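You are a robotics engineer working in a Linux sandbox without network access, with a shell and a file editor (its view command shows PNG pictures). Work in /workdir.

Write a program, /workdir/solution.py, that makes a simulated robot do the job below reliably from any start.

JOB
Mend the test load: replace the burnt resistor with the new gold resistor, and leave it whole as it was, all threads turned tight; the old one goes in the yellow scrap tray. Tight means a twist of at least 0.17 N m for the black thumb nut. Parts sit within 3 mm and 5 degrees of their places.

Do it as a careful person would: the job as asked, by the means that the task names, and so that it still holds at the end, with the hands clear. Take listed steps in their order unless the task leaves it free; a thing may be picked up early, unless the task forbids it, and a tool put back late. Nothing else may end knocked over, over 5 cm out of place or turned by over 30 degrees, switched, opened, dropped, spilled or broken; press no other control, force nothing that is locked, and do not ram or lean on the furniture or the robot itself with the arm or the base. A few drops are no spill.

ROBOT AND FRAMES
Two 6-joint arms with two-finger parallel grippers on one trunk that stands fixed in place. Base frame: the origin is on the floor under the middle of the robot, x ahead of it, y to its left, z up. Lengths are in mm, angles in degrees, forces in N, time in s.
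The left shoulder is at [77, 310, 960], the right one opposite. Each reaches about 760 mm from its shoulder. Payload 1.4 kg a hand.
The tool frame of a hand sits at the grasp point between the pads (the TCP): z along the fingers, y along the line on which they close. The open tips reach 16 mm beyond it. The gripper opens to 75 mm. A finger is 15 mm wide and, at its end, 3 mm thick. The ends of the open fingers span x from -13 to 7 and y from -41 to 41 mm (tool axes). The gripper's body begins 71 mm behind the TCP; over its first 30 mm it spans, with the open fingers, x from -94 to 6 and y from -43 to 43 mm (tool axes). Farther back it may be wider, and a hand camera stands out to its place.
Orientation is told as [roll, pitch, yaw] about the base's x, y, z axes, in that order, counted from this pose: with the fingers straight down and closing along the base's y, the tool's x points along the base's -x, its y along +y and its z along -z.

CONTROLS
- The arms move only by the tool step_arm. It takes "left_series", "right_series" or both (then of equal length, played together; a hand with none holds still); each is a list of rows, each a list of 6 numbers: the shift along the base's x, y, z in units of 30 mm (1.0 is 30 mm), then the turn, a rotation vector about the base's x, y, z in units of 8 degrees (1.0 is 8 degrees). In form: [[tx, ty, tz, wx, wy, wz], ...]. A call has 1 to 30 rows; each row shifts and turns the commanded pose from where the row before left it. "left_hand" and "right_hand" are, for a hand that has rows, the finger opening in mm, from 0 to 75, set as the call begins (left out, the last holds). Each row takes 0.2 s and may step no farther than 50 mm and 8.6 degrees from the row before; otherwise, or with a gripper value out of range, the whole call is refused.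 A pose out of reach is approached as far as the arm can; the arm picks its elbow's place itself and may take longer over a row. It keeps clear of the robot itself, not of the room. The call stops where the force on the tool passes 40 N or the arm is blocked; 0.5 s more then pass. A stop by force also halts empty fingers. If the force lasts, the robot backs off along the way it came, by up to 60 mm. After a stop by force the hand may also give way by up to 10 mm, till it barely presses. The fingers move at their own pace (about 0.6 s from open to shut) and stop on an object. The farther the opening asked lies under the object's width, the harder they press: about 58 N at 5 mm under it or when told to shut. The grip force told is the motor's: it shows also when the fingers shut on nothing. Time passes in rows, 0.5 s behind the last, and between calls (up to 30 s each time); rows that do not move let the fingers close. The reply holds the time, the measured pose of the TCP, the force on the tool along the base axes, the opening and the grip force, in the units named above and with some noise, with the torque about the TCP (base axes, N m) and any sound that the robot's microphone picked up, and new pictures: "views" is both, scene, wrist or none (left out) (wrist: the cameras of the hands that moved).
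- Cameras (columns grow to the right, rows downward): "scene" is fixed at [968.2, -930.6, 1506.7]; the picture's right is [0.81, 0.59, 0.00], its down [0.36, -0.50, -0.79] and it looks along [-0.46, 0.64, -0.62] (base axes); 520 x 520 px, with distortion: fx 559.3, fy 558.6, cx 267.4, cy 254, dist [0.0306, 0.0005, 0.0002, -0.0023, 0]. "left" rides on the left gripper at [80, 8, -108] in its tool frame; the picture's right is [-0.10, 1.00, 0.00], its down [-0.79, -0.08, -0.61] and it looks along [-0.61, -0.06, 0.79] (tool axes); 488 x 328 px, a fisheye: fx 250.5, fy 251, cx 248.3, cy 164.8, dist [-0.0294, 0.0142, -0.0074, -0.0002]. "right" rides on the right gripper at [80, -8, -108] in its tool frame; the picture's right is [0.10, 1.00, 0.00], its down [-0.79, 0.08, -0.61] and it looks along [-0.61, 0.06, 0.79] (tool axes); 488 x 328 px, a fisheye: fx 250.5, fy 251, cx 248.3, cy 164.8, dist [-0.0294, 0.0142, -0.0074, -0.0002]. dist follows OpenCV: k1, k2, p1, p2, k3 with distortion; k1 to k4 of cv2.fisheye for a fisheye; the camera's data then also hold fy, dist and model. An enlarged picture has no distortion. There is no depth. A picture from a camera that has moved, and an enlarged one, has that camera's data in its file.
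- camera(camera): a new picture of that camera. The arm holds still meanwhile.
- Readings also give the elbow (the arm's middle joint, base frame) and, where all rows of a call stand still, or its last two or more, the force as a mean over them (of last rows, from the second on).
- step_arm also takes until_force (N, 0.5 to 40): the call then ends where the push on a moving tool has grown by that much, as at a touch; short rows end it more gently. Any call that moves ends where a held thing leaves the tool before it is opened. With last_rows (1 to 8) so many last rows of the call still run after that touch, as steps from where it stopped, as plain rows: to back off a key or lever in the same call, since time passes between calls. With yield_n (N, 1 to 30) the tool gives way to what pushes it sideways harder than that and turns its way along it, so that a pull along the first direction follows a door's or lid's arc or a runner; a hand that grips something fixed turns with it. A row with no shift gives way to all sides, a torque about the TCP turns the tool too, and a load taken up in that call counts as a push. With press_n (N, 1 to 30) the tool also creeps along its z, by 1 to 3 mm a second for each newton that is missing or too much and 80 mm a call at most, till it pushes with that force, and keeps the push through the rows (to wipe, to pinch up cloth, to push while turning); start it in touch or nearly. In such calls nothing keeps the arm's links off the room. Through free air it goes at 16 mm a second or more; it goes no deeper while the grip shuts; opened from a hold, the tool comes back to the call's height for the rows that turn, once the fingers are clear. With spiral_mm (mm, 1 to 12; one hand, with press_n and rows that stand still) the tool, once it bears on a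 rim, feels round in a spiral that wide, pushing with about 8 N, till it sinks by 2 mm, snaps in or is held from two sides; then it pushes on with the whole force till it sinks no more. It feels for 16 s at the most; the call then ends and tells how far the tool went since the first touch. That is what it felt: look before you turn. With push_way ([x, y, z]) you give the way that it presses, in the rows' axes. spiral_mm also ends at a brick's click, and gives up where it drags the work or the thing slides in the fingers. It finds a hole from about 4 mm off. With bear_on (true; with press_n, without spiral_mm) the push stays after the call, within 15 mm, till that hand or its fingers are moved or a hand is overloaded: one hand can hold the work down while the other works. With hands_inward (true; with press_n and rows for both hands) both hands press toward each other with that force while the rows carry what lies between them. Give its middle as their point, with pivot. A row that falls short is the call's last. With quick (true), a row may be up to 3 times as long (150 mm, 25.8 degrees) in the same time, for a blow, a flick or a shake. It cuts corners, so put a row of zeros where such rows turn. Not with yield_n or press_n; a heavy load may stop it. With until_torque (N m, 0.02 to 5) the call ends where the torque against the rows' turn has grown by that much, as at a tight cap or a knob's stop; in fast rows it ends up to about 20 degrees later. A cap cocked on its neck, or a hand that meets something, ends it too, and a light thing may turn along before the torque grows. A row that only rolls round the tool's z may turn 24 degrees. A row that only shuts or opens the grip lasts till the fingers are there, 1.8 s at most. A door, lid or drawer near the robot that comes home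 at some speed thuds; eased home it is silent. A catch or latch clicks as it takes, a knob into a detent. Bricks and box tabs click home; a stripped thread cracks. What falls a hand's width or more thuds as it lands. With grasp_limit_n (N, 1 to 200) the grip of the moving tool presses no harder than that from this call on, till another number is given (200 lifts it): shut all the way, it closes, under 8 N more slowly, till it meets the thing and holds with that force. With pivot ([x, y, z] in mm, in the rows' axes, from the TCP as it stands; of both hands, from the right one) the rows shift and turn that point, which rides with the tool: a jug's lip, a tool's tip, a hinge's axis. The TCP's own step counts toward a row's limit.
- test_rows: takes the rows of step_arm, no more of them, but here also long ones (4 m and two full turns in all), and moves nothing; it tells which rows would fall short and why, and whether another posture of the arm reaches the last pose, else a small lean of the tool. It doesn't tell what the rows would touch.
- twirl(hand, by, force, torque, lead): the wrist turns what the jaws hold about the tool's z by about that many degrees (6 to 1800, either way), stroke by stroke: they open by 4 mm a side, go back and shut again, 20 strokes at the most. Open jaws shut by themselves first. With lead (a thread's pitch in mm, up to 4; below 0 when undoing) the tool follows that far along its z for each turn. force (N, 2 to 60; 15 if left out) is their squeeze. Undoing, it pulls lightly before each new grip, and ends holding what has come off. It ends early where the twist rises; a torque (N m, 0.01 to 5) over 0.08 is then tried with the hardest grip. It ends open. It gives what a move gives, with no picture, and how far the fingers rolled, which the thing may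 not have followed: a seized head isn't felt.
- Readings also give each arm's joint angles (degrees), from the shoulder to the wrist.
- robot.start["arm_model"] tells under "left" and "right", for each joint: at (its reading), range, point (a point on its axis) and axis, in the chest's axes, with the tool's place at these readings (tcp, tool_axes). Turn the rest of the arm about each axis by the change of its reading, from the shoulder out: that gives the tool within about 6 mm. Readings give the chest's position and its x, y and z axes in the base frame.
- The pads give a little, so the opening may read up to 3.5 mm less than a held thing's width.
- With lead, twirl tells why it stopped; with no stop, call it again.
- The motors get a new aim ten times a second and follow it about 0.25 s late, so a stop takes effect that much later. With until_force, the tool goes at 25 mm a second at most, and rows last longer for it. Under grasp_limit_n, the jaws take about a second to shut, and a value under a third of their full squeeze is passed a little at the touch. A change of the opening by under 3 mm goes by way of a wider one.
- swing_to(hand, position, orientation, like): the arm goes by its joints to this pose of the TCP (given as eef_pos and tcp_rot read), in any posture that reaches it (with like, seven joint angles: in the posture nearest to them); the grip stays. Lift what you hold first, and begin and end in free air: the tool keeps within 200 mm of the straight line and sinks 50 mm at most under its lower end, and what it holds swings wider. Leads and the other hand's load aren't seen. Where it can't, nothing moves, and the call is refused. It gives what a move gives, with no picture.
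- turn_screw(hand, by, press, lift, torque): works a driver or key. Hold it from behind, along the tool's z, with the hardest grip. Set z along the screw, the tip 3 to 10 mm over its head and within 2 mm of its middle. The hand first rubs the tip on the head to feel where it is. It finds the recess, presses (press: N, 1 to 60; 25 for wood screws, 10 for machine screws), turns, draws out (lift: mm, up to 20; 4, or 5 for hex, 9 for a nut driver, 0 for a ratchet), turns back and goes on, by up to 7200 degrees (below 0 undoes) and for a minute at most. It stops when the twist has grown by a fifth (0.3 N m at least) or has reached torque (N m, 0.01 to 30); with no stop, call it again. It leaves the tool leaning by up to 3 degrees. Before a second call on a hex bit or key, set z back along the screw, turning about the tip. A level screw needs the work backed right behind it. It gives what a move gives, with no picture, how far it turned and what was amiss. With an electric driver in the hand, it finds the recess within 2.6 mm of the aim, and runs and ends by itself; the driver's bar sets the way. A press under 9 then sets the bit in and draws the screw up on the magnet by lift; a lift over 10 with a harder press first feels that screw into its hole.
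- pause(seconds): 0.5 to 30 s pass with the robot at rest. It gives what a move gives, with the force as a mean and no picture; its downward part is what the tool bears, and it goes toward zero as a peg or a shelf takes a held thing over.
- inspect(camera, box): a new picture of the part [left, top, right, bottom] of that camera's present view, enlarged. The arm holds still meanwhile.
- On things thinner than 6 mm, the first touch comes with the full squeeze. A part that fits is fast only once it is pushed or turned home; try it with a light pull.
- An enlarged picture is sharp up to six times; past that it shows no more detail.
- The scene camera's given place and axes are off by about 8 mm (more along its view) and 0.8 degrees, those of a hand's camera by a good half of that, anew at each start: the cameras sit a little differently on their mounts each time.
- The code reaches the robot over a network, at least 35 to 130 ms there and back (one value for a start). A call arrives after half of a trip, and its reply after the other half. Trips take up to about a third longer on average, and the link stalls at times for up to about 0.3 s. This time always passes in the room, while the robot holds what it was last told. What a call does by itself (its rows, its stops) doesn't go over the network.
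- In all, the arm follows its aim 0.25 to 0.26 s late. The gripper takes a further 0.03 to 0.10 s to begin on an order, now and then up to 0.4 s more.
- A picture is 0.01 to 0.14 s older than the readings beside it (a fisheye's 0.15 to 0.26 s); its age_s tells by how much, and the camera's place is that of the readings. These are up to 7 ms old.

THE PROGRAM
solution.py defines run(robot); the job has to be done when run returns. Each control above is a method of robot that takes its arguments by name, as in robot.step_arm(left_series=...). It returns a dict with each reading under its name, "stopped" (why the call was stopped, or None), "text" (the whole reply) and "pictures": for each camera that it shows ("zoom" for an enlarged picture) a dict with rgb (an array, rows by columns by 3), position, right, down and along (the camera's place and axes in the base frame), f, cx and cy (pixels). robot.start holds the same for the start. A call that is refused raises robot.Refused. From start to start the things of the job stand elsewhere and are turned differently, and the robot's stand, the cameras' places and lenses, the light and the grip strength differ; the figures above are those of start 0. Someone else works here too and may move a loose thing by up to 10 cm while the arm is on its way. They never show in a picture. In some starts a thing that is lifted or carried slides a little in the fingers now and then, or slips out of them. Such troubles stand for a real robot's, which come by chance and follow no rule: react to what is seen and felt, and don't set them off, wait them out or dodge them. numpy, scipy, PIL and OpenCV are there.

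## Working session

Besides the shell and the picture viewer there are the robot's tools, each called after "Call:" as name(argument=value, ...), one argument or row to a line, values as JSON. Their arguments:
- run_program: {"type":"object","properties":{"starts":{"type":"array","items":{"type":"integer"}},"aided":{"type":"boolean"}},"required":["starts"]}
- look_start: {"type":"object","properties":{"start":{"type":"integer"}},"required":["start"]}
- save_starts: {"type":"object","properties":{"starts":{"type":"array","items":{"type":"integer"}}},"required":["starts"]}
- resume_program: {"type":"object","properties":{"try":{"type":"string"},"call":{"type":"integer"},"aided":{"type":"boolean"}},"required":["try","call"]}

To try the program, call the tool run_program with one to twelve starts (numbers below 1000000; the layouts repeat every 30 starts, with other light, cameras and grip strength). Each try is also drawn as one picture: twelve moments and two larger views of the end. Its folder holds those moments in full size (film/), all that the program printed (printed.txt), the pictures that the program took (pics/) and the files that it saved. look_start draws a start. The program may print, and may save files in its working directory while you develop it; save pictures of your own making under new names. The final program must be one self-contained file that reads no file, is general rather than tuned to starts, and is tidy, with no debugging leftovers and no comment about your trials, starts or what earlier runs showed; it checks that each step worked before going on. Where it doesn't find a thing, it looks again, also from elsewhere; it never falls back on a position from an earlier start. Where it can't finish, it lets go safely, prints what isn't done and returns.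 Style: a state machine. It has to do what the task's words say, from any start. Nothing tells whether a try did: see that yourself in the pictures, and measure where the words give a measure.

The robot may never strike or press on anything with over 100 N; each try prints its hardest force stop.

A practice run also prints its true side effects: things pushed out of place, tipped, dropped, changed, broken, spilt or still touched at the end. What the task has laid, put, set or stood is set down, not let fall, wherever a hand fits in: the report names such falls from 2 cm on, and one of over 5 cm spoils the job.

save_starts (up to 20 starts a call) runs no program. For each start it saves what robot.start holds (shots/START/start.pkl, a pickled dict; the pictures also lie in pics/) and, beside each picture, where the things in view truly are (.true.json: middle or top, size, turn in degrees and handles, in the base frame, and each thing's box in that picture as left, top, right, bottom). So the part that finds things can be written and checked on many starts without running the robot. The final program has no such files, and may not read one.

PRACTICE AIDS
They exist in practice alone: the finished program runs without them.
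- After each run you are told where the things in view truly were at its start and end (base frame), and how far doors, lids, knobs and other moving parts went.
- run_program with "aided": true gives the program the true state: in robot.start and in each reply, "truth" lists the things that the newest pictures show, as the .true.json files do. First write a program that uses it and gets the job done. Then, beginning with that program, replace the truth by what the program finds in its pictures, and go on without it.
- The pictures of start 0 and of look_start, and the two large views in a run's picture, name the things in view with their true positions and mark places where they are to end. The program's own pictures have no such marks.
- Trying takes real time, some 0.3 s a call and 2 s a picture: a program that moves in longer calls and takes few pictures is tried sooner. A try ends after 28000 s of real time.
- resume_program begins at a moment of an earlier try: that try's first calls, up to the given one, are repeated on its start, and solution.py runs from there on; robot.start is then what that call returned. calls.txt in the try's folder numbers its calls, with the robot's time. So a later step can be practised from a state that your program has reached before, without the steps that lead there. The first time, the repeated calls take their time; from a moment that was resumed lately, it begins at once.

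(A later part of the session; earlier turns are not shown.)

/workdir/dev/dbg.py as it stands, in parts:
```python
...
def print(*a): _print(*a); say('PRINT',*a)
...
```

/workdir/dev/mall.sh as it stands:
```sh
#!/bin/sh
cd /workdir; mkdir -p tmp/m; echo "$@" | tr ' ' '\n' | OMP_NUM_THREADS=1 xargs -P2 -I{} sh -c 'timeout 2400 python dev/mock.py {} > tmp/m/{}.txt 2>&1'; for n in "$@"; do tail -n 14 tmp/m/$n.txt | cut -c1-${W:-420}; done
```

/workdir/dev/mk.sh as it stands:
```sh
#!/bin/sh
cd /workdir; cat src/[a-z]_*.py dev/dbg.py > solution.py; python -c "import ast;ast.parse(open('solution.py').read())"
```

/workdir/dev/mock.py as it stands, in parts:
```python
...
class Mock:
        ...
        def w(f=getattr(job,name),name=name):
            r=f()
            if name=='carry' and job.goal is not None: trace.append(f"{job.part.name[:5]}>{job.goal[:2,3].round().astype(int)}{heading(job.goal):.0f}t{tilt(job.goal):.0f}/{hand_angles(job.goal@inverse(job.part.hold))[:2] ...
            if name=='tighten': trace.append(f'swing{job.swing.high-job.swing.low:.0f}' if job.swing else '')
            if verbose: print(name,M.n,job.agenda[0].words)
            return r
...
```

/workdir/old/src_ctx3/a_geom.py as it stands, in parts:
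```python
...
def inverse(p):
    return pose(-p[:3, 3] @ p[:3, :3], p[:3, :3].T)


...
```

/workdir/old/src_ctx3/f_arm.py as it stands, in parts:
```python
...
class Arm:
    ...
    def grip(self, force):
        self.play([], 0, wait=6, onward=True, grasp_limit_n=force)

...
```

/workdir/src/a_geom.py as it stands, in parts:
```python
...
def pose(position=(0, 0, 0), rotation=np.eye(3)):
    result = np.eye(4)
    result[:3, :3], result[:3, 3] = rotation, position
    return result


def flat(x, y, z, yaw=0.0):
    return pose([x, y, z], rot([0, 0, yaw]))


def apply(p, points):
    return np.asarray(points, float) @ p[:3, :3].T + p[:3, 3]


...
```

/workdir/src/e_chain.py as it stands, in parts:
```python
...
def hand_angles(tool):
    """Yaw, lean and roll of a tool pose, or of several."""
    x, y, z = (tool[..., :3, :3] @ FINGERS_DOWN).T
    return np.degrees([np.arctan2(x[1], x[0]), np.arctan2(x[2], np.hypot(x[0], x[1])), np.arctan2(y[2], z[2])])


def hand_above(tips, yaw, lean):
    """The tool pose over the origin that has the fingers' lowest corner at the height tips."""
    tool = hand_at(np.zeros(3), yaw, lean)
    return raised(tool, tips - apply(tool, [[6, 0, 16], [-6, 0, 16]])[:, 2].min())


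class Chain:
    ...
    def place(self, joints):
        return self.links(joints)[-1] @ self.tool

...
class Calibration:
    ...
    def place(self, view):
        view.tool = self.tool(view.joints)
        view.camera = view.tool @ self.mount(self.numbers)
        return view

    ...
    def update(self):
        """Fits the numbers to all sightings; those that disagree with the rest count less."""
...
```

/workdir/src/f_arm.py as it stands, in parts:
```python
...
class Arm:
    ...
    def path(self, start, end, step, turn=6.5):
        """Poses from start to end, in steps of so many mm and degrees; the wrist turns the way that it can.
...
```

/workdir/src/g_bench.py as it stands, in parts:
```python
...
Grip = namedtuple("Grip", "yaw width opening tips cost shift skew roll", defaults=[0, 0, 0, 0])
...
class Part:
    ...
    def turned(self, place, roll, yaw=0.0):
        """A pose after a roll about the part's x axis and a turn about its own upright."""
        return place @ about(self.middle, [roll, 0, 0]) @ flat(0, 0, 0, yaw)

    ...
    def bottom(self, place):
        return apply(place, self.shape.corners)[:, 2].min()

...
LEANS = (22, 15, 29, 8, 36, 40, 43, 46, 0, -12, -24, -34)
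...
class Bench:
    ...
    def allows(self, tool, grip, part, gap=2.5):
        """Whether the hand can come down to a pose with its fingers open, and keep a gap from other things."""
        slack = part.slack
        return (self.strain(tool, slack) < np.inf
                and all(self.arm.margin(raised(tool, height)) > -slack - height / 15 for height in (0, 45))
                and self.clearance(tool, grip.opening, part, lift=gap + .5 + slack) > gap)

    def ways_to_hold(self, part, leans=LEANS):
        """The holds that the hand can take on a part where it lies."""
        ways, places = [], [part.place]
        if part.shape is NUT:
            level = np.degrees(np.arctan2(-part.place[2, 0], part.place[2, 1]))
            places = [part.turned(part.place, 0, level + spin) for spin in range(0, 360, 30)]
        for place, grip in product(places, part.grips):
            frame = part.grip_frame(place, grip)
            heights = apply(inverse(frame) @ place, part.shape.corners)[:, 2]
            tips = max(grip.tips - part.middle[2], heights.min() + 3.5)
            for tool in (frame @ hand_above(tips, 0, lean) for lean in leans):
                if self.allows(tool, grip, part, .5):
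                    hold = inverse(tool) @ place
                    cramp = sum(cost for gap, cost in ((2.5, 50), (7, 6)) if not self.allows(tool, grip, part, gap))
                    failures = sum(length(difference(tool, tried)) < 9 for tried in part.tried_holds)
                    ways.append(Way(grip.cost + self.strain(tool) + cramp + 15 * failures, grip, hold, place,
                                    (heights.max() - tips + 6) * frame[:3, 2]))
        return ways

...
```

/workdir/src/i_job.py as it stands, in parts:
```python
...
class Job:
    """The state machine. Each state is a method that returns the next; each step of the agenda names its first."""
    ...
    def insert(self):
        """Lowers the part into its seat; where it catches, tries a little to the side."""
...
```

View /workdir/tmp/a.jpg

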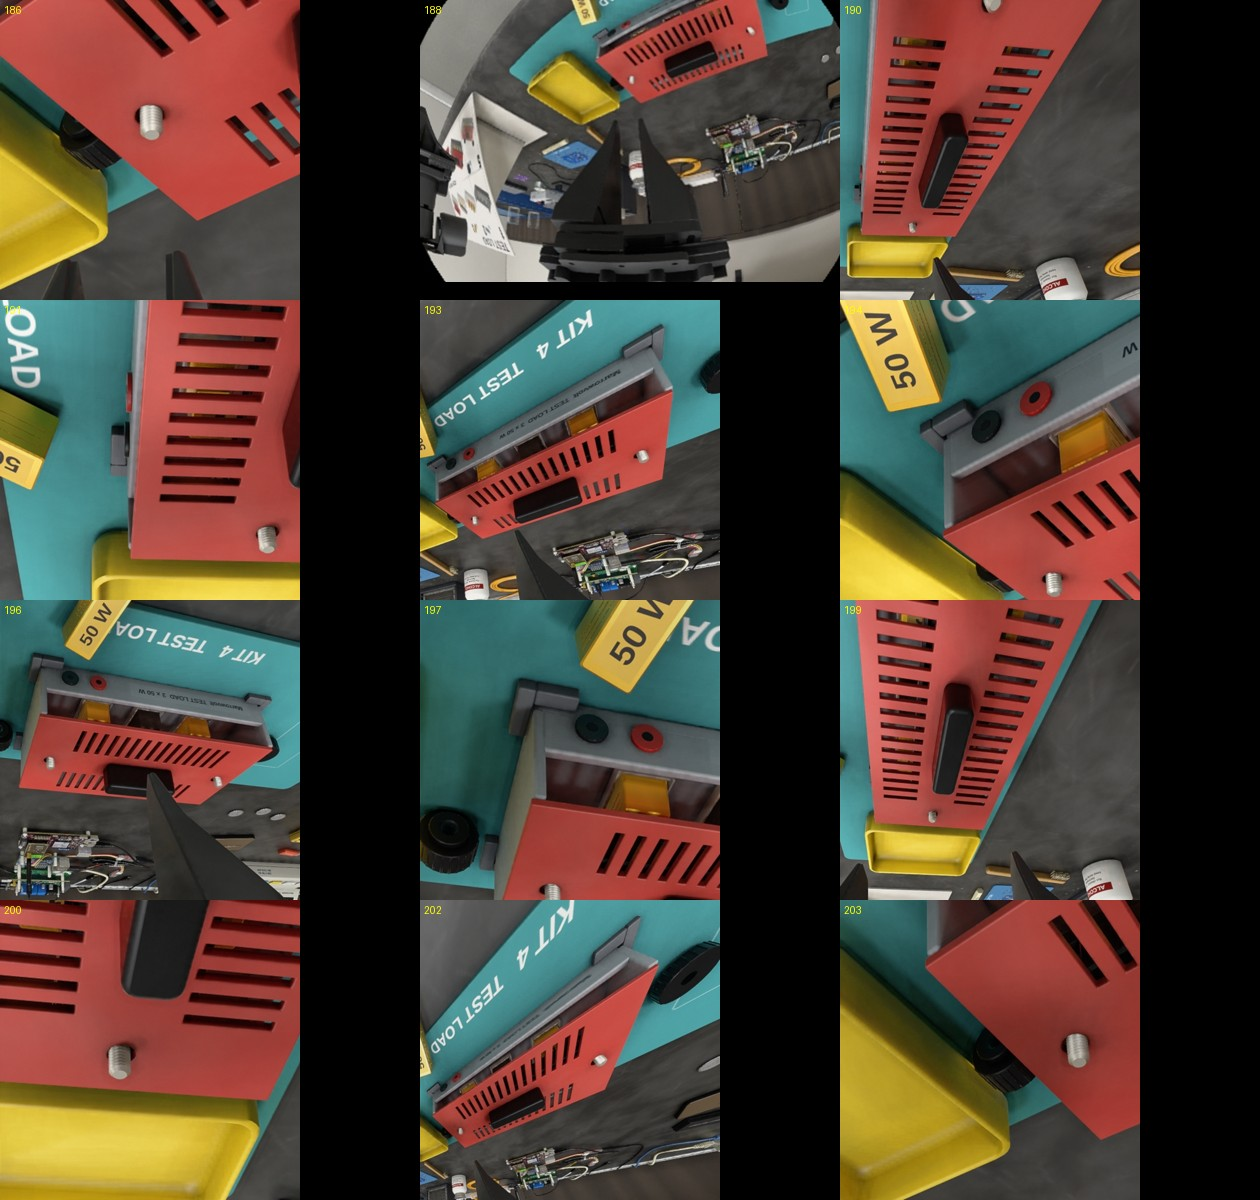

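```bash
cd /workdir && cat > dev/o10.py <<'E'
import sys; sys.path.insert(0,'/workdir/dev')
from mock import *
def setup(n):
    M=lib.M=Mock(n); job=Job(M); b=job.bench; a=job.arm
    a.calibration.origin=inverse(M.W); a.calibration.update(); b.tray.place=flat(0,-175,8); b.tray.lost=False
    b.nuts[0].place=flat(0,130,8); b.nuts[0].seated=False
    return job,b,b.nuts[1]
r=np.random.default_rng(1)
for n in map(int,sys.argv[1:]):
    job,b,nut=setup(n); nut.seated=False; out=[]
    for roll,yaw,x,y in [(90,90,24,-111),(90,90,-10,-103),(90,90,0,-116),(90,0,10,-110),(90,45,0,-110),(90,-45,0,-110),(0,0,0,-103),(0,0,10,-110),(0,0,-10,-116),(180,0,0,-110)]:
        P=nut.turned(flat(0,0,0,yaw),roll); P=pose(np.r_[[x,y]-apply(P,nut.middle)[:2],8-nut.bottom(P)])@P; nut.place=P
        t=time.time(); w=b.ways_to_hold(nut); best_=min(w,key=lambda w:w.cost) if w else None
        out.append((len(w),best_ and (round(float(best_.cost)),best_.grip[:4],hand_angles(best_.place@inverse(best_.hold)).round().astype(int).tolist()),round(time.time()-t,1)))
        print(n,(roll,yaw,x,y),out[-1])
E
python3 dev/o10.py 25 2 2>&1 | tail -24
```

```text
Traceback (most recent call last):
  File "/workdir/dev/o10.py", line 10, in <module>
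    job,b,nut=setup(n); nut.seated=False; out=[]
              ~~~~~^^^
  File "/workdir/dev/o10.py", line 5, in setup
    a.calibration.origin=inverse(M.W); a.calibration.update(); b.tray.place=flat(0,-175,8); b.tray.lost=False
                                       ~~~~~~~~~~~~~~~~~~~~^^
  File "/workdir/src/e_chain.py", line 145, in update
    errors = self.errors(self.numbers)
  File "/workdir/src/e_chain.py", line 140, in errors
    return np.concatenate([weight @ difference(place, base @ self.chain.place(joints + numbers[:6]) @ hand @ seen)
           ~~~~~~~~~~~~~~^^^^^^^^^^^^^^^^^^^^^^^^^^^^^^^^^^^^^^^^^^^^^^^^^^^^^^^^^^^^^^^^^^^^^^^^^^^^^^^^^^^^^^^^^
ValueError: need at least one array to concatenate
```

```bash
cd /workdir && sed -i 's/ a.calibration.update();//' dev/o10.py && python3 dev/o10.py 25 2 2>&1 | tail -24; sed -n 95,154p src/e_chain.py
```

```text
25 (90, 90, 24, -111) (0, None, 1.0)
25 (90, 90, -10, -103) (0, None, 1.1)
25 (90, 90, 0, -116) (0, None, 1.0)
25 (90, 0, 10, -110) (0, None, 0.3)
25 (90, 45, 0, -110) (0, None, 0.8)
25 (90, -45, 0, -110) (0, None, 0.1)
25 (0, 0, 0, -103) (0, None, 0.5)
25 (0, 0, 10, -110) (0, None, 0.5)
25 (0, 0, -10, -116) (0, None, 0.5)
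25 (180, 0, 0, -110) (0, None, 0.5)
2 (90, 90, 24, -111) (0, None, 1.1)
2 (90, 90, -10, -103) (0, None, 1.4)
2 (90, 90, 0, -116) (0, None, 1.4)
2 (90, 0, 10, -110) (0, None, 0.6)
2 (90, 45, 0, -110) (0, None, 1.1)
2 (90, -45, 0, -110) (0, None, 0.1)
2 (0, 0, 0, -103) (0, None, 0.5)
2 (0, 0, 10, -110) (0, None, 0.5)
2 (0, 0, -10, -116) (2, (7, (90, 24, 44, 3.5), [-90, 22, 0]), 0.6)
2 (180, 0, 0, -110) (0, None, 0.6)
    """

    def __init__(self, start, side):
        self.chain = Chain(start, side)
        self.nominal_mount = inverse(self.chain.tool) @ camera_pose(start["pictures"][side])
        self.origin, self.anchor, self.camera_shift = np.eye(4), np.eye(4), np.zeros(3)
        self.spread = np.repeat([3.0, 25.0, 2.5, 2.5, 0.5], [6, 3, 3, 3, 3])
        self.numbers = np.zeros(18)
        self.sightings = []

    def base(self, numbers):
        return self.origin @ pose(numbers[6:9]) @ about(self.chain.points[0], numbers[9:12])

    def mount(self, numbers):
        return about(GRIP_POINT, numbers[15:]) @ pose(self.camera_shift) @ self.nominal_mount

    def tool(self, joints):
        numbers = self.numbers
        return self.anchor @ self.base(numbers) @ self.chain.place(joints + numbers[:6]) @ pose(numbers[12:15])

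    def joints_for(self, tool, near=None):
        numbers = self.numbers
        target = inverse(self.anchor @ self.base(numbers)) @ tool @ pose(-numbers[12:15])
        joints = self.chain.solve(target, None if near is None else near + numbers[:6])
        return None if joints is None else joints - numbers[:6]

    def place(self, view):
        view.tool = self.tool(view.joints)
        view.camera = view.tool @ self.mount(self.numbers)
        return view

    def learn(self, view, fit, place):
        """Takes in that the thing of this fit truly has the given pose."""
        noise = np.diag(np.repeat([0.7, 0.2], 3) ** 2) + 4 * inverse(fit.information + 1e-4 * np.eye(6))
        seen = inverse(view.camera) @ fit.pose
        known = [np.abs(sighting[0] - view.joints).max() < 6 for sighting in self.sightings]
        if sum(known) < 2:
            self.sightings.append((view.joints, seen, place, inverse(np.linalg.cholesky(noise))))
            self.update()
        self.anchor = np.eye(4)
        self.anchor = place @ inverse(self.tool(view.joints) @ self.mount(self.numbers) @ seen)
        self.place(view)

    def errors(self, numbers):
        base, hand = self.base(numbers), pose(numbers[12:15]) @ self.mount(numbers)
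        return np.concatenate([weight @ difference(place, base @ self.chain.place(joints + numbers[:6]) @ hand @ seen)
                               for joints, seen, place, weight in self.sightings])

    def update(self):
        """Fits the numbers to all sightings; those that disagree with the rest count less."""
        errors = self.errors(self.numbers)
        slopes = np.stack([self.errors(self.numbers + step) - errors for step in .05 * np.eye(18)], 1) / .05
        step, weights = np.zeros(18), np.ones(len(errors))
        for _ in range(5):
            step = -np.linalg.solve(slopes.T @ (slopes * weights[:, None]) + np.diag(self.spread ** -2),
                                    slopes.T @ (weights * errors) + self.numbers / self.spread ** 2)
            weights = 1 / np.sqrt(1 + ((errors + slopes @ step) / 2) ** 2)
        self.numbers = self.numbers + step
```

```bash
cd /workdir && nproc && cat > dev/o10.py <<'E'
import sys; sys.path.insert(0,'/workdir/dev')
from mock import *
def setup(n):
    M=lib.M=Mock(n); job=Job(M); b=job.bench; a=job.arm
    a.calibration.origin=inverse(M.W); b.tray.place=flat(0,-175-float(os.environ.get('S',32)),8); b.tray.lost=False
    b.nuts[0].place=flat(0,130,8); b.nuts[0].seated=False
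    return job,b,b.nuts[1]
for n in map(int,sys.argv[1:]):
    job,b,nut=setup(n); nut.seated=False; out=[]
    for roll,yaw,x,y in [(90,90,24,-111),(90,90,-10,-103),(90,90,0,-116),(90,0,10,-110),(90,45,0,-110),(90,-45,0,-110),(0,0,0,-103),(0,0,10,-110),(0,0,-10,-116),(180,0,0,-110)]:
        P=nut.turned(flat(0,0,0,yaw),roll); P=pose(np.r_[[x,y]-apply(P,nut.middle)[:2],8-nut.bottom(P)])@P; nut.place=P
        t=time.time(); w=b.ways_to_hold(nut); best_=min(w,key=lambda w:w.cost) if w else None
        out.append(f"{len(w)}"+(f"{hand_angles(best_.place@inverse(best_.hold)).round().astype(int).tolist()}".replace(' ','') if w else ''))
    g=Grip(0,5,24,15); wall=flat(-57.5,-170,8,-90)
    print(n,*out,'wall',[l for l in LEANS if all(b.allows(pose([0,s,0])@wall@hand_above(15,0,l),g,b.tray) for s in(0,-32))])
E
python3 dev/o10.py 25 2 1 29 0 2>&1 | tail; sed -i 's/for spin in range(0, 360, 30)\]/for spin in range(0, 360, 15)]/' src/g_bench.py; python3 dev/o10.py 25 2 1 29 0 2>&1 | tail
```

```text
2
25 0 0 1[0,29,0] 0 0 0 0 3[30,43,0] 11[30,36,0] 4[30,40,0] wall [36]
2 0 0 1[0,29,0] 0 0 0 0 0 2[-90,22,0] 0 wall [36]
1 0 0 0 0 0 0 0 0 0 0 wall []
29 108[-90,8,0] 36[-90,8,0] 161[-90,22,0] 10[-90,8,0] 72[-135,-12,0] 6[45,40,0] 6[-90,0,0] 20[-90,15,0] 46[-90,15,0] 18[-90,15,0] wall [22, 15, 29, 8, 36, 0]
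0 0 0 0 0 0 0 0 0 0 0 wall []
25 3[-12,38,19] 0 17[-11,35,18] 2[-94,14,16] 0 2[-128,-23,16] 0 3[30,43,0] 18[15,29,0] 4[30,40,0] wall [36]
2 5[-15,44,21] 0 19[-15,44,21] 2[-94,14,16] 0 0 0 1[-165,-34,0] 10[-90,22,0] 0 wall [36]
1 0 0 0 0 0 0 0 0 0 0 wall []
29 236[-90,14,0] 76[-90,8,0] 333[-6,21,16] 22[-90,8,0] 147[-47,8,15] 8[45,40,0] 9[-90,0,0] 35[-90,15,0] 87[-90,15,0] 34[-90,15,0] wall [22, 15, 29, 8, 36, 0]
0 0 0 4[-69,26,7] 0 0 0 0 0 3[15,46,0] 0 wall []
```

```bash
cd /workdir && sed -i 's/for spin in range(0, 360, 15)\]/for spin in range(0, 360, 30)]/' src/g_bench.py && cat src/[a-z]_*.py | diff old/solution_run027_clean.py - | grep -c '^[<>]'; time sh dev/mall.sh 26 25
```

```text
50
The test load is mended.
26 calls 655 pics 153 t 937 cpu 35 set() (np.float64(3.2), 'board', 547) spare [ 0.   0.1 16.1] 0 [0, 0, 0, 0, 0, 0, 0] nuts [np.float64(-0.08), np.float64(-0.08)]
    left >[  0 132]-100t0/[-10  22] right>[ 50 132]-100t0/[-10  22] cover>[  0 414]0t0/[ 0 22] heat >[  0 280]90t0/[ 0 22] burnt>[   0 -175]-45t0/[-45  22] new r>[0 0]0t0/[ 0 22] heat >[0 0]0t0/[-90  22] cover>[0 0]0t0/[ 0 22] left >[ 0 72]-105t0/[-15  22] swing180 right>[  0 -72]-135t0/[-45  22] swing160
The test load is mended.
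25 calls 750 pics 168 t 1029 cpu 41 set() (np.float64(3.0), 'cover', 735) spare [-0.   0.1 16. ] 0 [0, 0, 0, 0, 0, 0, 0] nuts [np.float64(-0.08), np.float64(-0.07)]
    left >[  0 132]-100t0/[-10  22] right>[-50 132]-100t0/[-10  29] cover>[  0 414]0t0/[ 0 22] heat >[  0 280]90t0/[ 0 22] burnt>[   0 -175]-45t0/[-45  36] new r>[-20 200]0t0/[90 22] new r>[0 0]0t0/[ 0 22] heat >[0 0]0t0/[-90  22] cover>[0 0]0t0/[ 0 22] left >[ 0 72]-105t0/[-15  22] swing160 right>[  0 -72]-120t0/[-30  29] swing80
real	0m41.118s
user	1m14.642s
sys	0m0.798s
```

```bash
cd /workdir && sh dev/mk.sh && cat dev/extra.py && ls tmp/ABORT 2>/dev/null
```

```text
CAP=2600
```

Call:
run_program(
  starts=[145,146,153,117,86,63,4,1,20],
  aided=true,
)

```text
start 145: the program ran to its end; ended at 1189 s after 771 calls; force stops 0; side effects: none; picture: runs/029_start145/film.png
truly, at the start (base frame, mm): black heat sink middle [510.0, 100.0, 844.0], turned -90.0 degrees; red vented cover middle [510.0, 100.0, 864.0], turned -90.0 degrees; gold resistor middle [510.0, 142.0, 826.0], turned -90.0 degrees; gold resistor middle [410.0, 36.0, 817.0], turned 72.0 degrees; gold resistor middle [510.0, 58.0, 826.0], turned -90.0 degrees; black thumb nut middle [510.0, 172.0, 863.0], turned -90.0 degrees; black thumb nut middle [510.0, 28.0, 863.0], turned -90.0 degrees; burnt resistor middle [510.0, 100.0, 826.0], turned -90.0 degrees; scrap tray top [510.0, -75.0, 812.0], turned -90.0 degrees; test load leaflet middle [480.0, -449.0, 933.0], turned -91.0 degrees; yellow scrap tray middle [510.0, -75.0, 821.0], turned -90.0 degrees; test load case middle [510.0, 100.0, 835.0], turned -90.0 degrees; teal kit board middle [500.0, 100.0, 806.0], turned -90.0 degrees; flux pen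 middle [626.0, -285.0, 806.0], turned -88.0 degrees; blue heat mat middle [700.0, -285.0, 801.0], turned -90.0 degrees; blue repair board middle [705.0, -285.0, 804.0], turned -90.0 degrees
truly, at the end (base frame, mm): black heat sink middle [510.0, 100.0, 844.0], turned -91.0 degrees; red vented cover middle [510.0, 99.0, 864.0], turned -90.0 degrees; gold resistor middle [510.0, 142.0, 826.0], turned -90.0 degrees; gold resistor middle [510.0, 100.0, 826.0], turned -90.0 degrees; gold resistor middle [510.0, 58.0, 826.0], turned -90.0 degrees; black thumb nut middle [510.0, 172.0, 863.0], turned -44.0 degrees; black thumb nut middle [510.0, 28.0, 863.0], turned -82.0 degrees; burnt resistor middle [513.0, -81.0, 822.0], turned -120.0 degrees; scrap tray top [510.0, -75.0, 812.0], turned -90.0 degrees; test load case middle [510.0, 100.0, 835.0], turned -90.0 degrees; teal kit board middle [500.0, 100.0, 806.0], turned -90.0 degrees; test load leaflet middle [480.0, -449.0, 933.0], turned -91.0 degrees; yellow scrap tray middle [510.0, -75.0, 821.0], turned -90.0 degrees; flux pen middle [626.0, -285.0, 806.0], turned -88.0 degrees; coin cell marked C middle [665.0, 328.0, 802.0], turned 30.0 degrees; coin cell marked B middle [653.0, 364.0, 802.0], turned 30.0 degrees
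truly, parts that move: BTN0 button slides from 0 (shut) to 1 (open) mm: -0 at the start, -0 to -0 on the way, -0 at the end; BTN1 button slides from 0 (shut) to 1 (open) mm: -0 at the start, -0 to -0 on the way, -0 at the end; power source slide switch slides from 0 (shut) to 3 (open) mm: 0 at the start, 0 to 0 on the way, 0 at the end; tester contact arm turns from -40 (shut) to 0 (open) degrees: -40 at the start, -40 to -40 on the way, -40 at the end
The test load is mended.

start 146: the program ran to its end; ended at 1182 s after 709 calls; force stops 0; side effects: none; picture: runs/029_start146/film.png
truly, at the start (base frame, mm): black heat sink middle [410.0, 100.0, 844.0], turned -90.0 degrees; red vented cover middle [410.0, 100.0, 864.0], turned -90.0 degrees; gold resistor middle [410.0, 142.0, 826.0], turned -90.0 degrees; gold resistor middle [392.0, 315.0, 818.0], turned -113.0 degrees; black thumb nut middle [410.0, 172.0, 863.0], turned -90.0 degrees; black thumb nut middle [410.0, 28.0, 863.0], turned -90.0 degrees; burnt resistor middle [410.0, 100.0, 826.0], turned -90.0 degrees; scrap tray top [410.0, -75.0, 812.0], turned -90.0 degrees; flux pen middle [526.0, -285.0, 806.0], turned -88.0 degrees; yellow scrap tray middle [410.0, -75.0, 821.0], turned -90.0 degrees; flux brush middle [581.0, -153.0, 806.0], turned -10.0 degrees; blue heat mat middle [600.0, -285.0, 801.0], turned -90.0 degrees; blue repair board middle [605.0, -285.0, 804.0], turned -90.0 degrees; test load case middle [410.0, 100.0, 835.0], turned -90.0 degrees; teal kit board middle [400.0, 100.0, 806.0], turned -90.0 degrees; test load leaflet middle [385.0, -483.0, 933.0], turned -89.0 degrees
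truly, at the end (base frame, mm): black heat sink middle [410.0, 99.0, 844.0], turned -90.0 degrees; red vented cover middle [411.0, 99.0, 864.0], turned -90.0 degrees; gold resistor middle [410.0, 142.0, 826.0], turned -90.0 degrees; gold resistor middle [410.0, 100.0, 826.0], turned -90.0 degrees; gold resistor middle [410.0, 58.0, 826.0], turned -90.0 degrees; black thumb nut middle [411.0, 172.0, 863.0], turned 64.0 degrees; black thumb nut middle [410.0, 28.0, 863.0], turned -40.0 degrees; burnt resistor middle [407.0, -78.0, 822.0], turned -135.0 degrees; scrap tray top [410.0, -75.0, 812.0], turned -90.0 degrees; test load case middle [410.0, 100.0, 835.0], turned -90.0 degrees; teal kit board middle [400.0, 100.0, 806.0], turned -90.0 degrees; yellow scrap tray middle [410.0, -75.0, 821.0], turned -90.0 degrees; test load leaflet middle [385.0, -483.0, 933.0], turned -89.0 degrees; coin cell marked C middle [565.0, 328.0, 802.0], turned 30.0 degrees; coin cell marked B middle [553.0, 364.0, 802.0], turned 30.0 degrees; coin cell marked A middle [565.0, 400.0, 802.0], turned 30.0 degrees
truly, parts that move: tester contact arm turns from -40 (shut) to 0 (open) degrees: -40 at the start, -40 to -40 on the way, -40 at the end; power source slide switch slides from 0 (shut) to 3 (open) mm: 0 at the start, 0 to 0 on the way, 0 at the end
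The test load is mended.

start 153: the program ran to its end; ended at 16 s after 15 calls; force stops 0; side effects: none; picture: runs/029_start153/film.png
truly, at the start (base frame, mm): black heat sink middle [410.0, 100.0, 844.0], turned -90.0 degrees; red vented cover middle [410.0, 100.0, 864.0], turned -90.0 degrees; gold resistor middle [323.0, 258.0, 818.0], turned 82.0 degrees; black thumb nut middle [410.0, 172.0, 863.0], turned -90.0 degrees; black thumb nut middle [410.0, 28.0, 863.0], turned -90.0 degrees; scrap tray top [410.0, -75.0, 812.0], turned -90.0 degrees; flux pen middle [526.0, -285.0, 806.0], turned -88.0 degrees; flux brush middle [581.0, -153.0, 806.0], turned -10.0 degrees; yellow scrap tray middle [410.0, -75.0, 821.0], turned -90.0 degrees; blue heat mat middle [600.0, -285.0, 801.0], turned -90.0 degrees; blue repair board middle [605.0, -285.0, 804.0], turned -90.0 degrees; alcohol dispenser middle [690.0, -135.0, 842.0], turned -90.0 degrees; clogged fume filter middle [730.0, -272.0, 882.0], turned -90.0 degrees; test load case middle [410.0, 100.0, 835.0], turned -90.0 degrees; teal kit board middle [400.0, 100.0, 806.0], turned -90.0 degrees; test load leaflet middle [397.0, -454.0, 933.0], turned -89.0 degrees
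truly, at the end (base frame, mm): black heat sink middle [410.0, 100.0, 844.0], turned -90.0 degrees; red vented cover middle [410.0, 100.0, 864.0], turned -90.0 degrees; gold resistor middle [323.0, 258.0, 818.0], turned 82.0 degrees; black thumb nut middle [410.0, 172.0, 863.0], turned -90.0 degrees; black thumb nut middle [410.0, 28.0, 863.0], turned -90.0 degrees; scrap tray top [410.0, -75.0, 812.0], turned -90.0 degrees; flux pen middle [526.0, -285.0, 806.0], turned -88.0 degrees; flux brush middle [581.0, -153.0, 806.0], turned -10.0 degrees; yellow scrap tray middle [410.0, -75.0, 821.0], turned -90.0 degrees; blue heat mat middle [600.0, -285.0, 801.0], turned -90.0 degrees; blue repair board middle [605.0, -285.0, 804.0], turned -90.0 degrees; alcohol dispenser middle [690.0, -135.0, 842.0], turned -90.0 degrees; clogged fume filter middle [730.0, -272.0, 882.0], turned -90.0 degrees; test load leaflet middle [397.0, -454.0, 933.0], turned -89.0 degrees; fume fan middle [750.0, -272.0, 869.0], turned -90.0 degrees; test load case middle [410.0, 100.0, 835.0], turned -90.0 degrees
Could not move the right hand out of the way: a pose on the way is out of reach
Could not move the right hand out of the way: a pose on the way is out of reach
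Could not move the right hand out of the way: a pose on the way is out of reach
Could not move the right hand out of the way: a pose on the way is out of reach
Could not move the right hand out of the way: a pose on the way is out of reach
Could not move the right hand out of the way: a pose on the way is out of reach
Could not move the right hand out of the way: a pose on the way is out of reach
Could not move the right hand out of the way: a pose on the way is out of reach
Not done: move the right hand out of the way; find the case; calibrate hand and camera; find the scrap tray; find the new resistor and lay it face up; take off the left thumb nut; take off the right thumb nut; take off the cover; find the burnt resistor; take out the heat sink; read the labels; put the burnt resistor in the scrap tray; fit the new resistor; fit the heat sink; fit the cover; fit the left thumb nut; fit the right thumb nut; take the hand clear

start 117: the program ran to its end; ended at 1176 s after 747 calls; force stops 0; side effects: none; picture: runs/029_start117/film.png
truly, at the start (base frame, mm): black heat sink middle [460.0, 100.0, 844.0], turned -90.0 degrees; red vented cover middle [460.0, 100.0, 864.0], turned -90.0 degrees; gold resistor middle [460.0, 142.0, 826.0], turned -90.0 degrees; gold resistor middle [427.0, 232.0, 818.0], turned 77.0 degrees; gold resistor middle [460.0, 58.0, 826.0], turned -90.0 degrees; black thumb nut middle [460.0, 172.0, 863.0], turned -90.0 degrees; black thumb nut middle [460.0, 28.0, 863.0], turned -90.0 degrees; burnt resistor middle [460.0, 100.0, 826.0], turned -90.0 degrees; scrap tray top [460.0, -75.0, 812.0], turned -90.0 degrees; test load leaflet middle [425.0, -420.0, 933.0], turned -90.0 degrees; yellow scrap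 tray middle [460.0, -75.0, 821.0], turned -90.0 degrees; flux pen middle [576.0, -285.0, 806.0], turned -88.0 degrees; test load case middle [460.0, 100.0, 835.0], turned -90.0 degrees; teal kit board middle [450.0, 100.0, 806.0], turned -90.0 degrees; flux brush middle [631.0, -153.0, 806.0], turned -10.0 degrees; blue heat mat middle [650.0, -285.0, 801.0], turned -90.0 degrees
truly, at the end (base frame, mm): black heat sink middle [461.0, 100.0, 844.0], turned -90.0 degrees; red vented cover middle [461.0, 99.0, 864.0], turned -90.0 degrees; gold resistor middle [461.0, 142.0, 826.0], turned -90.0 degrees; gold resistor middle [460.0, 100.0, 826.0], turned -91.0 degrees; gold resistor middle [460.0, 58.0, 826.0], turned -90.0 degrees; black thumb nut middle [461.0, 172.0, 863.0], turned -113.0 degrees; black thumb nut middle [460.0, 28.0, 863.0], turned -58.0 degrees; burnt resistor middle [461.0, -78.0, 822.0], turned -135.0 degrees; scrap tray top [460.0, -75.0, 812.0], turned -90.0 degrees; test load case middle [460.0, 100.0, 835.0], turned -90.0 degrees; teal kit board middle [450.0, 100.0, 806.0], turned -90.0 degrees; yellow scrap tray middle [460.0, -75.0, 821.0], turned -90.0 degrees; test load leaflet middle [425.0, -420.0, 933.0], turned -90.0 degrees; coin cell marked C middle [615.0, 328.0, 802.0], turned 30.0 degrees; coin cell marked B middle [603.0, 364.0, 802.0], turned 30.0 degrees; coin cell marked A middle [615.0, 400.0, 802.0], turned 30.0 degrees
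truly, parts that move: tester contact arm turns from -40 (shut) to 0 (open) degrees: -40 at the start, -40 to -40 on the way, -40 at the end; power source slide switch slides from 0 (shut) to 3 (open) mm: 0 at the start, 0 to 0 on the way, 0 at the end; BTN1 button slides from 0 (shut) to 1 (open) mm: -0 at the start, -0 to -0 on the way, -0 at the end; BTN0 button slides from 0 (shut) to 1 (open) mm: -0 at the start, -0 to -0 on the way, -0 at the end
The test load is mended.

start 86: the program ran to its end; ended at 1177 s after 709 calls; force stops 0; side effects: none; picture: runs/029_start86/film.png
truly, at the start (base frame, mm): black heat sink middle [410.0, 100.0, 844.0], turned -90.0 degrees; red vented cover middle [410.0, 100.0, 864.0], turned -90.0 degrees; gold resistor middle [392.0, 315.0, 818.0], turned -113.0 degrees; black thumb nut middle [410.0, 172.0, 863.0], turned -90.0 degrees; black thumb nut middle [410.0, 28.0, 863.0], turned -90.0 degrees; scrap tray top [410.0, -75.0, 812.0], turned -90.0 degrees; yellow scrap tray middle [410.0, -75.0, 821.0], turned -90.0 degrees; flux pen middle [526.0, -285.0, 806.0], turned -88.0 degrees; flux brush middle [581.0, -153.0, 806.0], turned -10.0 degrees; blue heat mat middle [600.0, -285.0, 801.0], turned -90.0 degrees; blue repair board middle [605.0, -285.0, 804.0], turned -90.0 degrees; test load case middle [410.0, 100.0, 835.0], turned -90.0 degrees; teal kit board middle [400.0, 100.0, 806.0], turned -90.0 degrees; test load leaflet middle [385.0, -483.0, 933.0], turned -89.0 degrees; alcohol dispenser middle [690.0, -135.0, 842.0], turned -90.0 degrees; clogged fume filter middle [730.0, -272.0, 882.0], turned -90.0 degrees
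truly, at the end (base frame, mm): black heat sink middle [410.0, 100.0, 844.0], turned -90.0 degrees; red vented cover middle [411.0, 98.0, 864.0], turned -90.0 degrees; gold resistor middle [411.0, 141.0, 826.0], turned -90.0 degrees; gold resistor middle [410.0, 99.0, 826.0], turned -90.0 degrees; gold resistor middle [410.0, 57.0, 826.0], turned -90.0 degrees; black thumb nut middle [411.0, 171.0, 863.0], turned 73.0 degrees; black thumb nut middle [410.0, 27.0, 863.0], turned -75.0 degrees; burnt resistor middle [409.0, -79.0, 822.0], turned -135.0 degrees; scrap tray top [410.0, -75.0, 812.0], turned -90.0 degrees; test load case middle [410.0, 99.0, 835.0], turned -90.0 degrees; teal kit board middle [400.0, 100.0, 806.0], turned -90.0 degrees; yellow scrap tray middle [410.0, -75.0, 821.0], turned -90.0 degrees; test load leaflet middle [385.0, -483.0, 933.0], turned -89.0 degrees; coin cell marked C middle [565.0, 328.0, 802.0], turned 30.0 degrees; coin cell marked B middle [553.0, 364.0, 802.0], turned 30.0 degrees; coin cell marked A middle [565.0, 400.0, 802.0], turned 30.0 degrees
truly, parts that move: tester contact arm turns from -40 (shut) to 0 (open) degrees: -40 at the start, -40 to -40 on the way, -40 at the end; power source slide switch slides from 0 (shut) to 3 (open) mm: 0 at the start, 0 to 0 on the way, 0 at the end; HALT key slides from 0 (shut) to 2 (open) mm: -0 at the start, -0 to -0 on the way, -0 at the end
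Could not fit the heat sink: the heat sink does not show where it should be
The test load is mended.

start 63: the program ran to its end; ended at 13 s after 12 calls; force stops 0; side effects: none; picture: runs/029_start63/film.png
truly, at the start (base frame, mm): black heat sink middle [410.0, 100.0, 844.0], turned -90.0 degrees; red vented cover middle [410.0, 100.0, 864.0], turned -90.0 degrees; gold resistor middle [323.0, 258.0, 818.0], turned 82.0 degrees; black thumb nut middle [410.0, 172.0, 863.0], turned -90.0 degrees; black thumb nut middle [410.0, 28.0, 863.0], turned -90.0 degrees; scrap tray top [410.0, -75.0, 812.0], turned -90.0 degrees; flux pen middle [526.0, -285.0, 806.0], turned -88.0 degrees; flux brush middle [581.0, -153.0, 806.0], turned -10.0 degrees; yellow scrap tray middle [410.0, -75.0, 821.0], turned -90.0 degrees; blue heat mat middle [600.0, -285.0, 801.0], turned -90.0 degrees; blue repair board middle [605.0, -285.0, 804.0], turned -90.0 degrees; alcohol dispenser middle [690.0, -135.0, 842.0], turned -90.0 degrees; clogged fume filter middle [730.0, -272.0, 882.0], turned -90.0 degrees; test load case middle [410.0, 100.0, 835.0], turned -90.0 degrees; teal kit board middle [400.0, 100.0, 806.0], turned -90.0 degrees; test load leaflet middle [397.0, -454.0, 933.0], turned -89.0 degrees
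truly, at the end (base frame, mm): black heat sink middle [410.0, 100.0, 844.0], turned -90.0 degrees; red vented cover middle [410.0, 100.0, 864.0], turned -90.0 degrees; gold resistor middle [323.0, 258.0, 818.0], turned 82.0 degrees; black thumb nut middle [410.0, 172.0, 863.0], turned -90.0 degrees; black thumb nut middle [410.0, 28.0, 863.0], turned -90.0 degrees; scrap tray top [410.0, -75.0, 812.0], turned -90.0 degrees; flux pen middle [526.0, -285.0, 806.0], turned -88.0 degrees; flux brush middle [581.0, -153.0, 806.0], turned -10.0 degrees; yellow scrap tray middle [410.0, -75.0, 821.0], turned -90.0 degrees; blue heat mat middle [600.0, -285.0, 801.0], turned -90.0 degrees; blue repair board middle [605.0, -285.0, 804.0], turned -90.0 degrees; alcohol dispenser middle [690.0, -135.0, 842.0], turned -90.0 degrees; clogged fume filter middle [730.0, -272.0, 882.0], turned -90.0 degrees; test load leaflet middle [397.0, -454.0, 933.0], turned -89.0 degrees; fume fan middle [750.0, -272.0, 869.0], turned -90.0 degrees; test load case middle [410.0, 100.0, 835.0], turned -90.0 degrees
Could not move the right hand out of the way: a pose on the way is out of reach
Could not move the right hand out of the way: a pose on the way is out of reach
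Could not move the right hand out of the way: a pose on the way is out of reach
Could not move the right hand out of the way: a pose on the way is out of reach
Could not move the right hand out of the way: a pose on the way is out of reach
Could not move the right hand out of the way: a pose on the way is out of reach
Could not move the right hand out of the way: a pose on the way is out of reach
Could not move the right hand out of the way: a pose on the way is out of reach
Not done: move the right hand out of the way; find the case; calibrate hand and camera; find the scrap tray; find the new resistor and lay it face up; take off the left thumb nut; take off the right thumb nut; take off the cover; find the burnt resistor; take out the heat sink; read the labels; put the burnt resistor in the scrap tray; fit the new resistor; fit the heat sink; fit the cover; fit the left thumb nut; fit the right thumb nut; take the hand clear

start 4: the program ran to its end; ended at 1294 s after 791 calls; force stops 0; side effects: none; picture: runs/029_start4/film.png
truly, at the start (base frame, mm): black heat sink middle [510.0, 150.0, 844.0], turned -90.0 degrees; red vented cover middle [510.0, 150.0, 864.0], turned -90.0 degrees; gold resistor middle [510.0, 192.0, 826.0], turned -90.0 degrees; gold resistor middle [430.0, 177.0, 818.0], turned 30.0 degrees; gold resistor middle [510.0, 108.0, 826.0], turned -90.0 degrees; black thumb nut middle [510.0, 222.0, 863.0], turned -90.0 degrees; black thumb nut middle [510.0, 78.0, 863.0], turned -90.0 degrees; burnt resistor middle [510.0, 150.0, 826.0], turned -90.0 degrees; scrap tray top [510.0, -25.0, 812.0], turned -90.0 degrees; test load leaflet middle [488.0, -409.0, 933.0], turned -91.0 degrees; test load case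 middle [510.0, 150.0, 835.0], turned -90.0 degrees; teal kit board middle [500.0, 150.0, 806.0], turned -90.0 degrees; flux pen middle [626.0, -235.0, 806.0], turned -88.0 degrees; yellow scrap tray middle [510.0, -25.0, 821.0], turned -90.0 degrees; blue heat mat middle [700.0, -235.0, 801.0], turned -90.0 degrees; blue repair board middle [705.0, -235.0, 804.0], turned -90.0 degrees
truly, at the end (base frame, mm): black heat sink middle [509.0, 150.0, 844.0], turned -91.0 degrees; red vented cover middle [510.0, 149.0, 864.0], turned -90.0 degrees; gold resistor middle [510.0, 192.0, 826.0], turned -90.0 degrees; gold resistor middle [510.0, 150.0, 826.0], turned -91.0 degrees; gold resistor middle [510.0, 108.0, 826.0], turned -90.0 degrees; black thumb nut middle [511.0, 222.0, 863.0], turned -71.0 degrees; black thumb nut middle [510.0, 78.0, 863.0], turned -90.0 degrees; burnt resistor middle [513.0, -29.0, 822.0], turned -120.0 degrees; scrap tray top [510.0, -25.0, 812.0], turned -90.0 degrees; test load case middle [510.0, 150.0, 835.0], turned -90.0 degrees; test load leaflet middle [488.0, -409.0, 933.0], turned -91.0 degrees; teal kit board middle [500.0, 150.0, 806.0], turned -90.0 degrees; yellow scrap tray middle [510.0, -25.0, 821.0], turned -90.0 degrees; flux pen middle [626.0, -235.0, 806.0], turned -88.0 degrees; coin cell marked C middle [665.0, 378.0, 802.0], turned 30.0 degrees; blue heat mat middle [700.0, -235.0, 801.0], turned -90.0 degrees
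truly, parts that move: tester contact arm turns from -40 (shut) to 0 (open) degrees: -40 at the start, -40 to -40 on the way, -40 at the end; power source slide switch slides from 0 (shut) to 3 (open) mm: 0 at the start, 0 to 0 on the way, 0 at the end; BTN1 button slides from 0 (shut) to 1 (open) mm: -0 at the start, -0 to -0 on the way, -0 at the end; development board RESET button slides from 0 (shut) to 1 (open) mm: -0 at the start, -0 to -0 on the way, -0 at the end
Could not fit the new resistor: stopped in row 26 (left hand): the held thing left the tool; the commanded pose is now the measured one
The test load is mended.

start 1: the program ran to its end; ended at 1326 s after 810 calls; force stops 0; side effects: none; picture: runs/029_start1/film.png
truly, at the start (base frame, mm): black heat sink middle [410.0, -50.0, 844.0], turned -90.0 degrees; red vented cover middle [410.0, -50.0, 864.0], turned -90.0 degrees; gold resistor middle [410.0, -8.0, 826.0], turned -90.0 degrees; gold resistor middle [495.0, 137.0, 815.0], turned -34.0 degrees; gold resistor middle [410.0, -92.0, 826.0], turned -90.0 degrees; black thumb nut middle [410.0, 22.0, 863.0], turned -90.0 degrees; black thumb nut middle [410.0, -122.0, 863.0], turned -90.0 degrees; burnt resistor middle [410.0, -50.0, 826.0], turned -90.0 degrees; scrap tray top [410.0, -225.0, 812.0], turned -90.0 degrees; yellow scrap tray middle [410.0, -225.0, 821.0], turned -90.0 degrees; test load case middle [410.0, -50.0, 835.0], turned -90.0 degrees; teal kit board middle [400.0, -50.0, 806.0], turned -90.0 degrees; coin cell marked B middle [553.0, 214.0, 802.0], turned 30.0 degrees; coin cell marked A middle [565.0, 250.0, 802.0], turned 30.0 degrees; coin cell tester middle [590.0, 370.0, 811.0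], turned -90.0 degrees; coin cell marked C middle [565.0, 178.0, 802.0], turned 30.0 degrees
truly, at the end (base frame, mm): black heat sink middle [411.0, -51.0, 844.0], turned -90.0 degrees; red vented cover middle [410.0, -52.0, 864.0], turned -90.0 degrees; gold resistor middle [410.0, -9.0, 826.0], turned -90.0 degrees; gold resistor middle [410.0, -51.0, 826.0], turned -90.0 degrees; gold resistor middle [410.0, -93.0, 826.0], turned -90.0 degrees; black thumb nut middle [410.0, 21.0, 863.0], turned -43.0 degrees; black thumb nut middle [410.0, -123.0, 863.0], turned -35.0 degrees; burnt resistor middle [409.0, -234.0, 822.0], turned -151.0 degrees; scrap tray top [410.0, -226.0, 812.0], turned -90.0 degrees; test load case middle [410.0, -51.0, 835.0], turned -90.0 degrees; teal kit board middle [400.0, -50.0, 806.0], turned -90.0 degrees; yellow scrap tray middle [410.0, -226.0, 821.0], turned -90.0 degrees; coin cell marked C middle [565.0, 178.0, 802.0], turned 30.0 degrees; coin cell marked B middle [553.0, 214.0, 802.0], turned 30.0 degrees; coin cell marked A middle [565.0, 250.0, 802.0], turned 30.0 degrees; mini USB plug middle [696.0, 24.0, 811.0], turned -178.0 degrees
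truly, parts that move: BTN0 button slides from 0 (shut) to 1 (open) mm: -0 at the start, -0 to -0 on the way, -0 at the end; tester contact arm turns from -40 (shut) to 0 (open) degrees: -40 at the start, -40 to -40 on the way, -40 at the end; power source slide switch slides from 0 (shut) to 3 (open) mm: 0 at the start, 0 to 0 on the way, 0 at the end; BTN1 button slides from 0 (shut) to 1 (open) mm: -0 at the start, -0 to -0 on the way, -0 at the end; development board RESET button slides from 0 (shut) to 1 (open) mm: -0 at the start, -0 to -0 on the way, -0 at the end; coin cell clip spring slides from 0 (shut) to 1 (open) mm: -0 at the start, -0 to -0 on the way, -0 at the end
The test load is mended.

start 20: the program ran to its end; ended at 1270 s after 810 calls; force stops 0; side effects: none; picture: runs/029_start20/film.png
truly, at the start (base frame, mm): black heat sink middle [510.0, 100.0, 844.0], turned -90.0 degrees; red vented cover middle [510.0, 100.0, 864.0], turned -90.0 degrees; gold resistor middle [510.0, 142.0, 826.0], turned -90.0 degrees; gold resistor middle [417.0, 220.0, 818.0], turned 37.0 degrees; gold resistor middle [510.0, 58.0, 826.0], turned -90.0 degrees; black thumb nut middle [510.0, 172.0, 863.0], turned -90.0 degrees; black thumb nut middle [510.0, 28.0, 863.0], turned -90.0 degrees; burnt resistor middle [510.0, 100.0, 826.0], turned -90.0 degrees; scrap tray top [510.0, -75.0, 812.0], turned -90.0 degrees; test load leaflet middle [487.0, -433.0, 933.0], turned -88.0 degrees; yellow scrap tray middle [510.0, -75.0, 821.0], turned -90.0 degrees; test load case middle [510.0, 100.0, 835.0], turned -90.0 degrees; teal kit board middle [500.0, 100.0, 806.0], turned -90.0 degrees; flux pen middle [626.0, -285.0, 806.0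], turned -88.0 degrees; blue heat mat middle [700.0, -285.0, 801.0], turned -90.0 degrees; blue repair board middle [705.0, -285.0, 804.0], turned -90.0 degrees
truly, at the end (base frame, mm): black heat sink middle [510.0, 99.0, 844.0], turned -90.0 degrees; red vented cover middle [510.0, 100.0, 864.0], turned -90.0 degrees; gold resistor middle [510.0, 142.0, 826.0], turned -90.0 degrees; gold resistor middle [510.0, 100.0, 826.0], turned -90.0 degrees; gold resistor middle [510.0, 58.0, 826.0], turned -90.0 degrees; black thumb nut middle [511.0, 172.0, 863.0], turned -17.0 degrees; black thumb nut middle [510.0, 28.0, 863.0], turned -73.0 degrees; burnt resistor middle [511.0, -79.0, 822.0], turned -120.0 degrees; scrap tray top [510.0, -75.0, 812.0], turned -90.0 degrees; test load case middle [510.0, 100.0, 835.0], turned -90.0 degrees; teal kit board middle [500.0, 100.0, 806.0], turned -90.0 degrees; test load leaflet middle [487.0, -433.0, 933.0], turned -88.0 degrees; yellow scrap tray middle [510.0, -75.0, 821.0], turned -90.0 degrees; flux pen middle [626.0, -285.0, 806.0], turned -88.0 degrees; coin cell marked C middle [665.0, 328.0, 802.0], turned 30.0 degrees; coin cell marked B middle [653.0, 364.0, 802.0], turned 30.0 degrees
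truly, parts that move: development board RESET button slides from 0 (shut) to 1 (open) mm: -0 at the start, -0 to -0 on the way, -0 at the end; BTN0 button slides from 0 (shut) to 1 (open) mm: -0 at the start, -0 to -0 on the way, -0 at the end; tester contact arm turns from -40 (shut) to 0 (open) degrees: -40 at the start, -40 to -40 on the way, -40 at the end; power source slide switch slides from 0 (shut) to 3 (open) mm: 0 at the start, 0 to 0 on the way, 0 at the end
The test load is mended.
```

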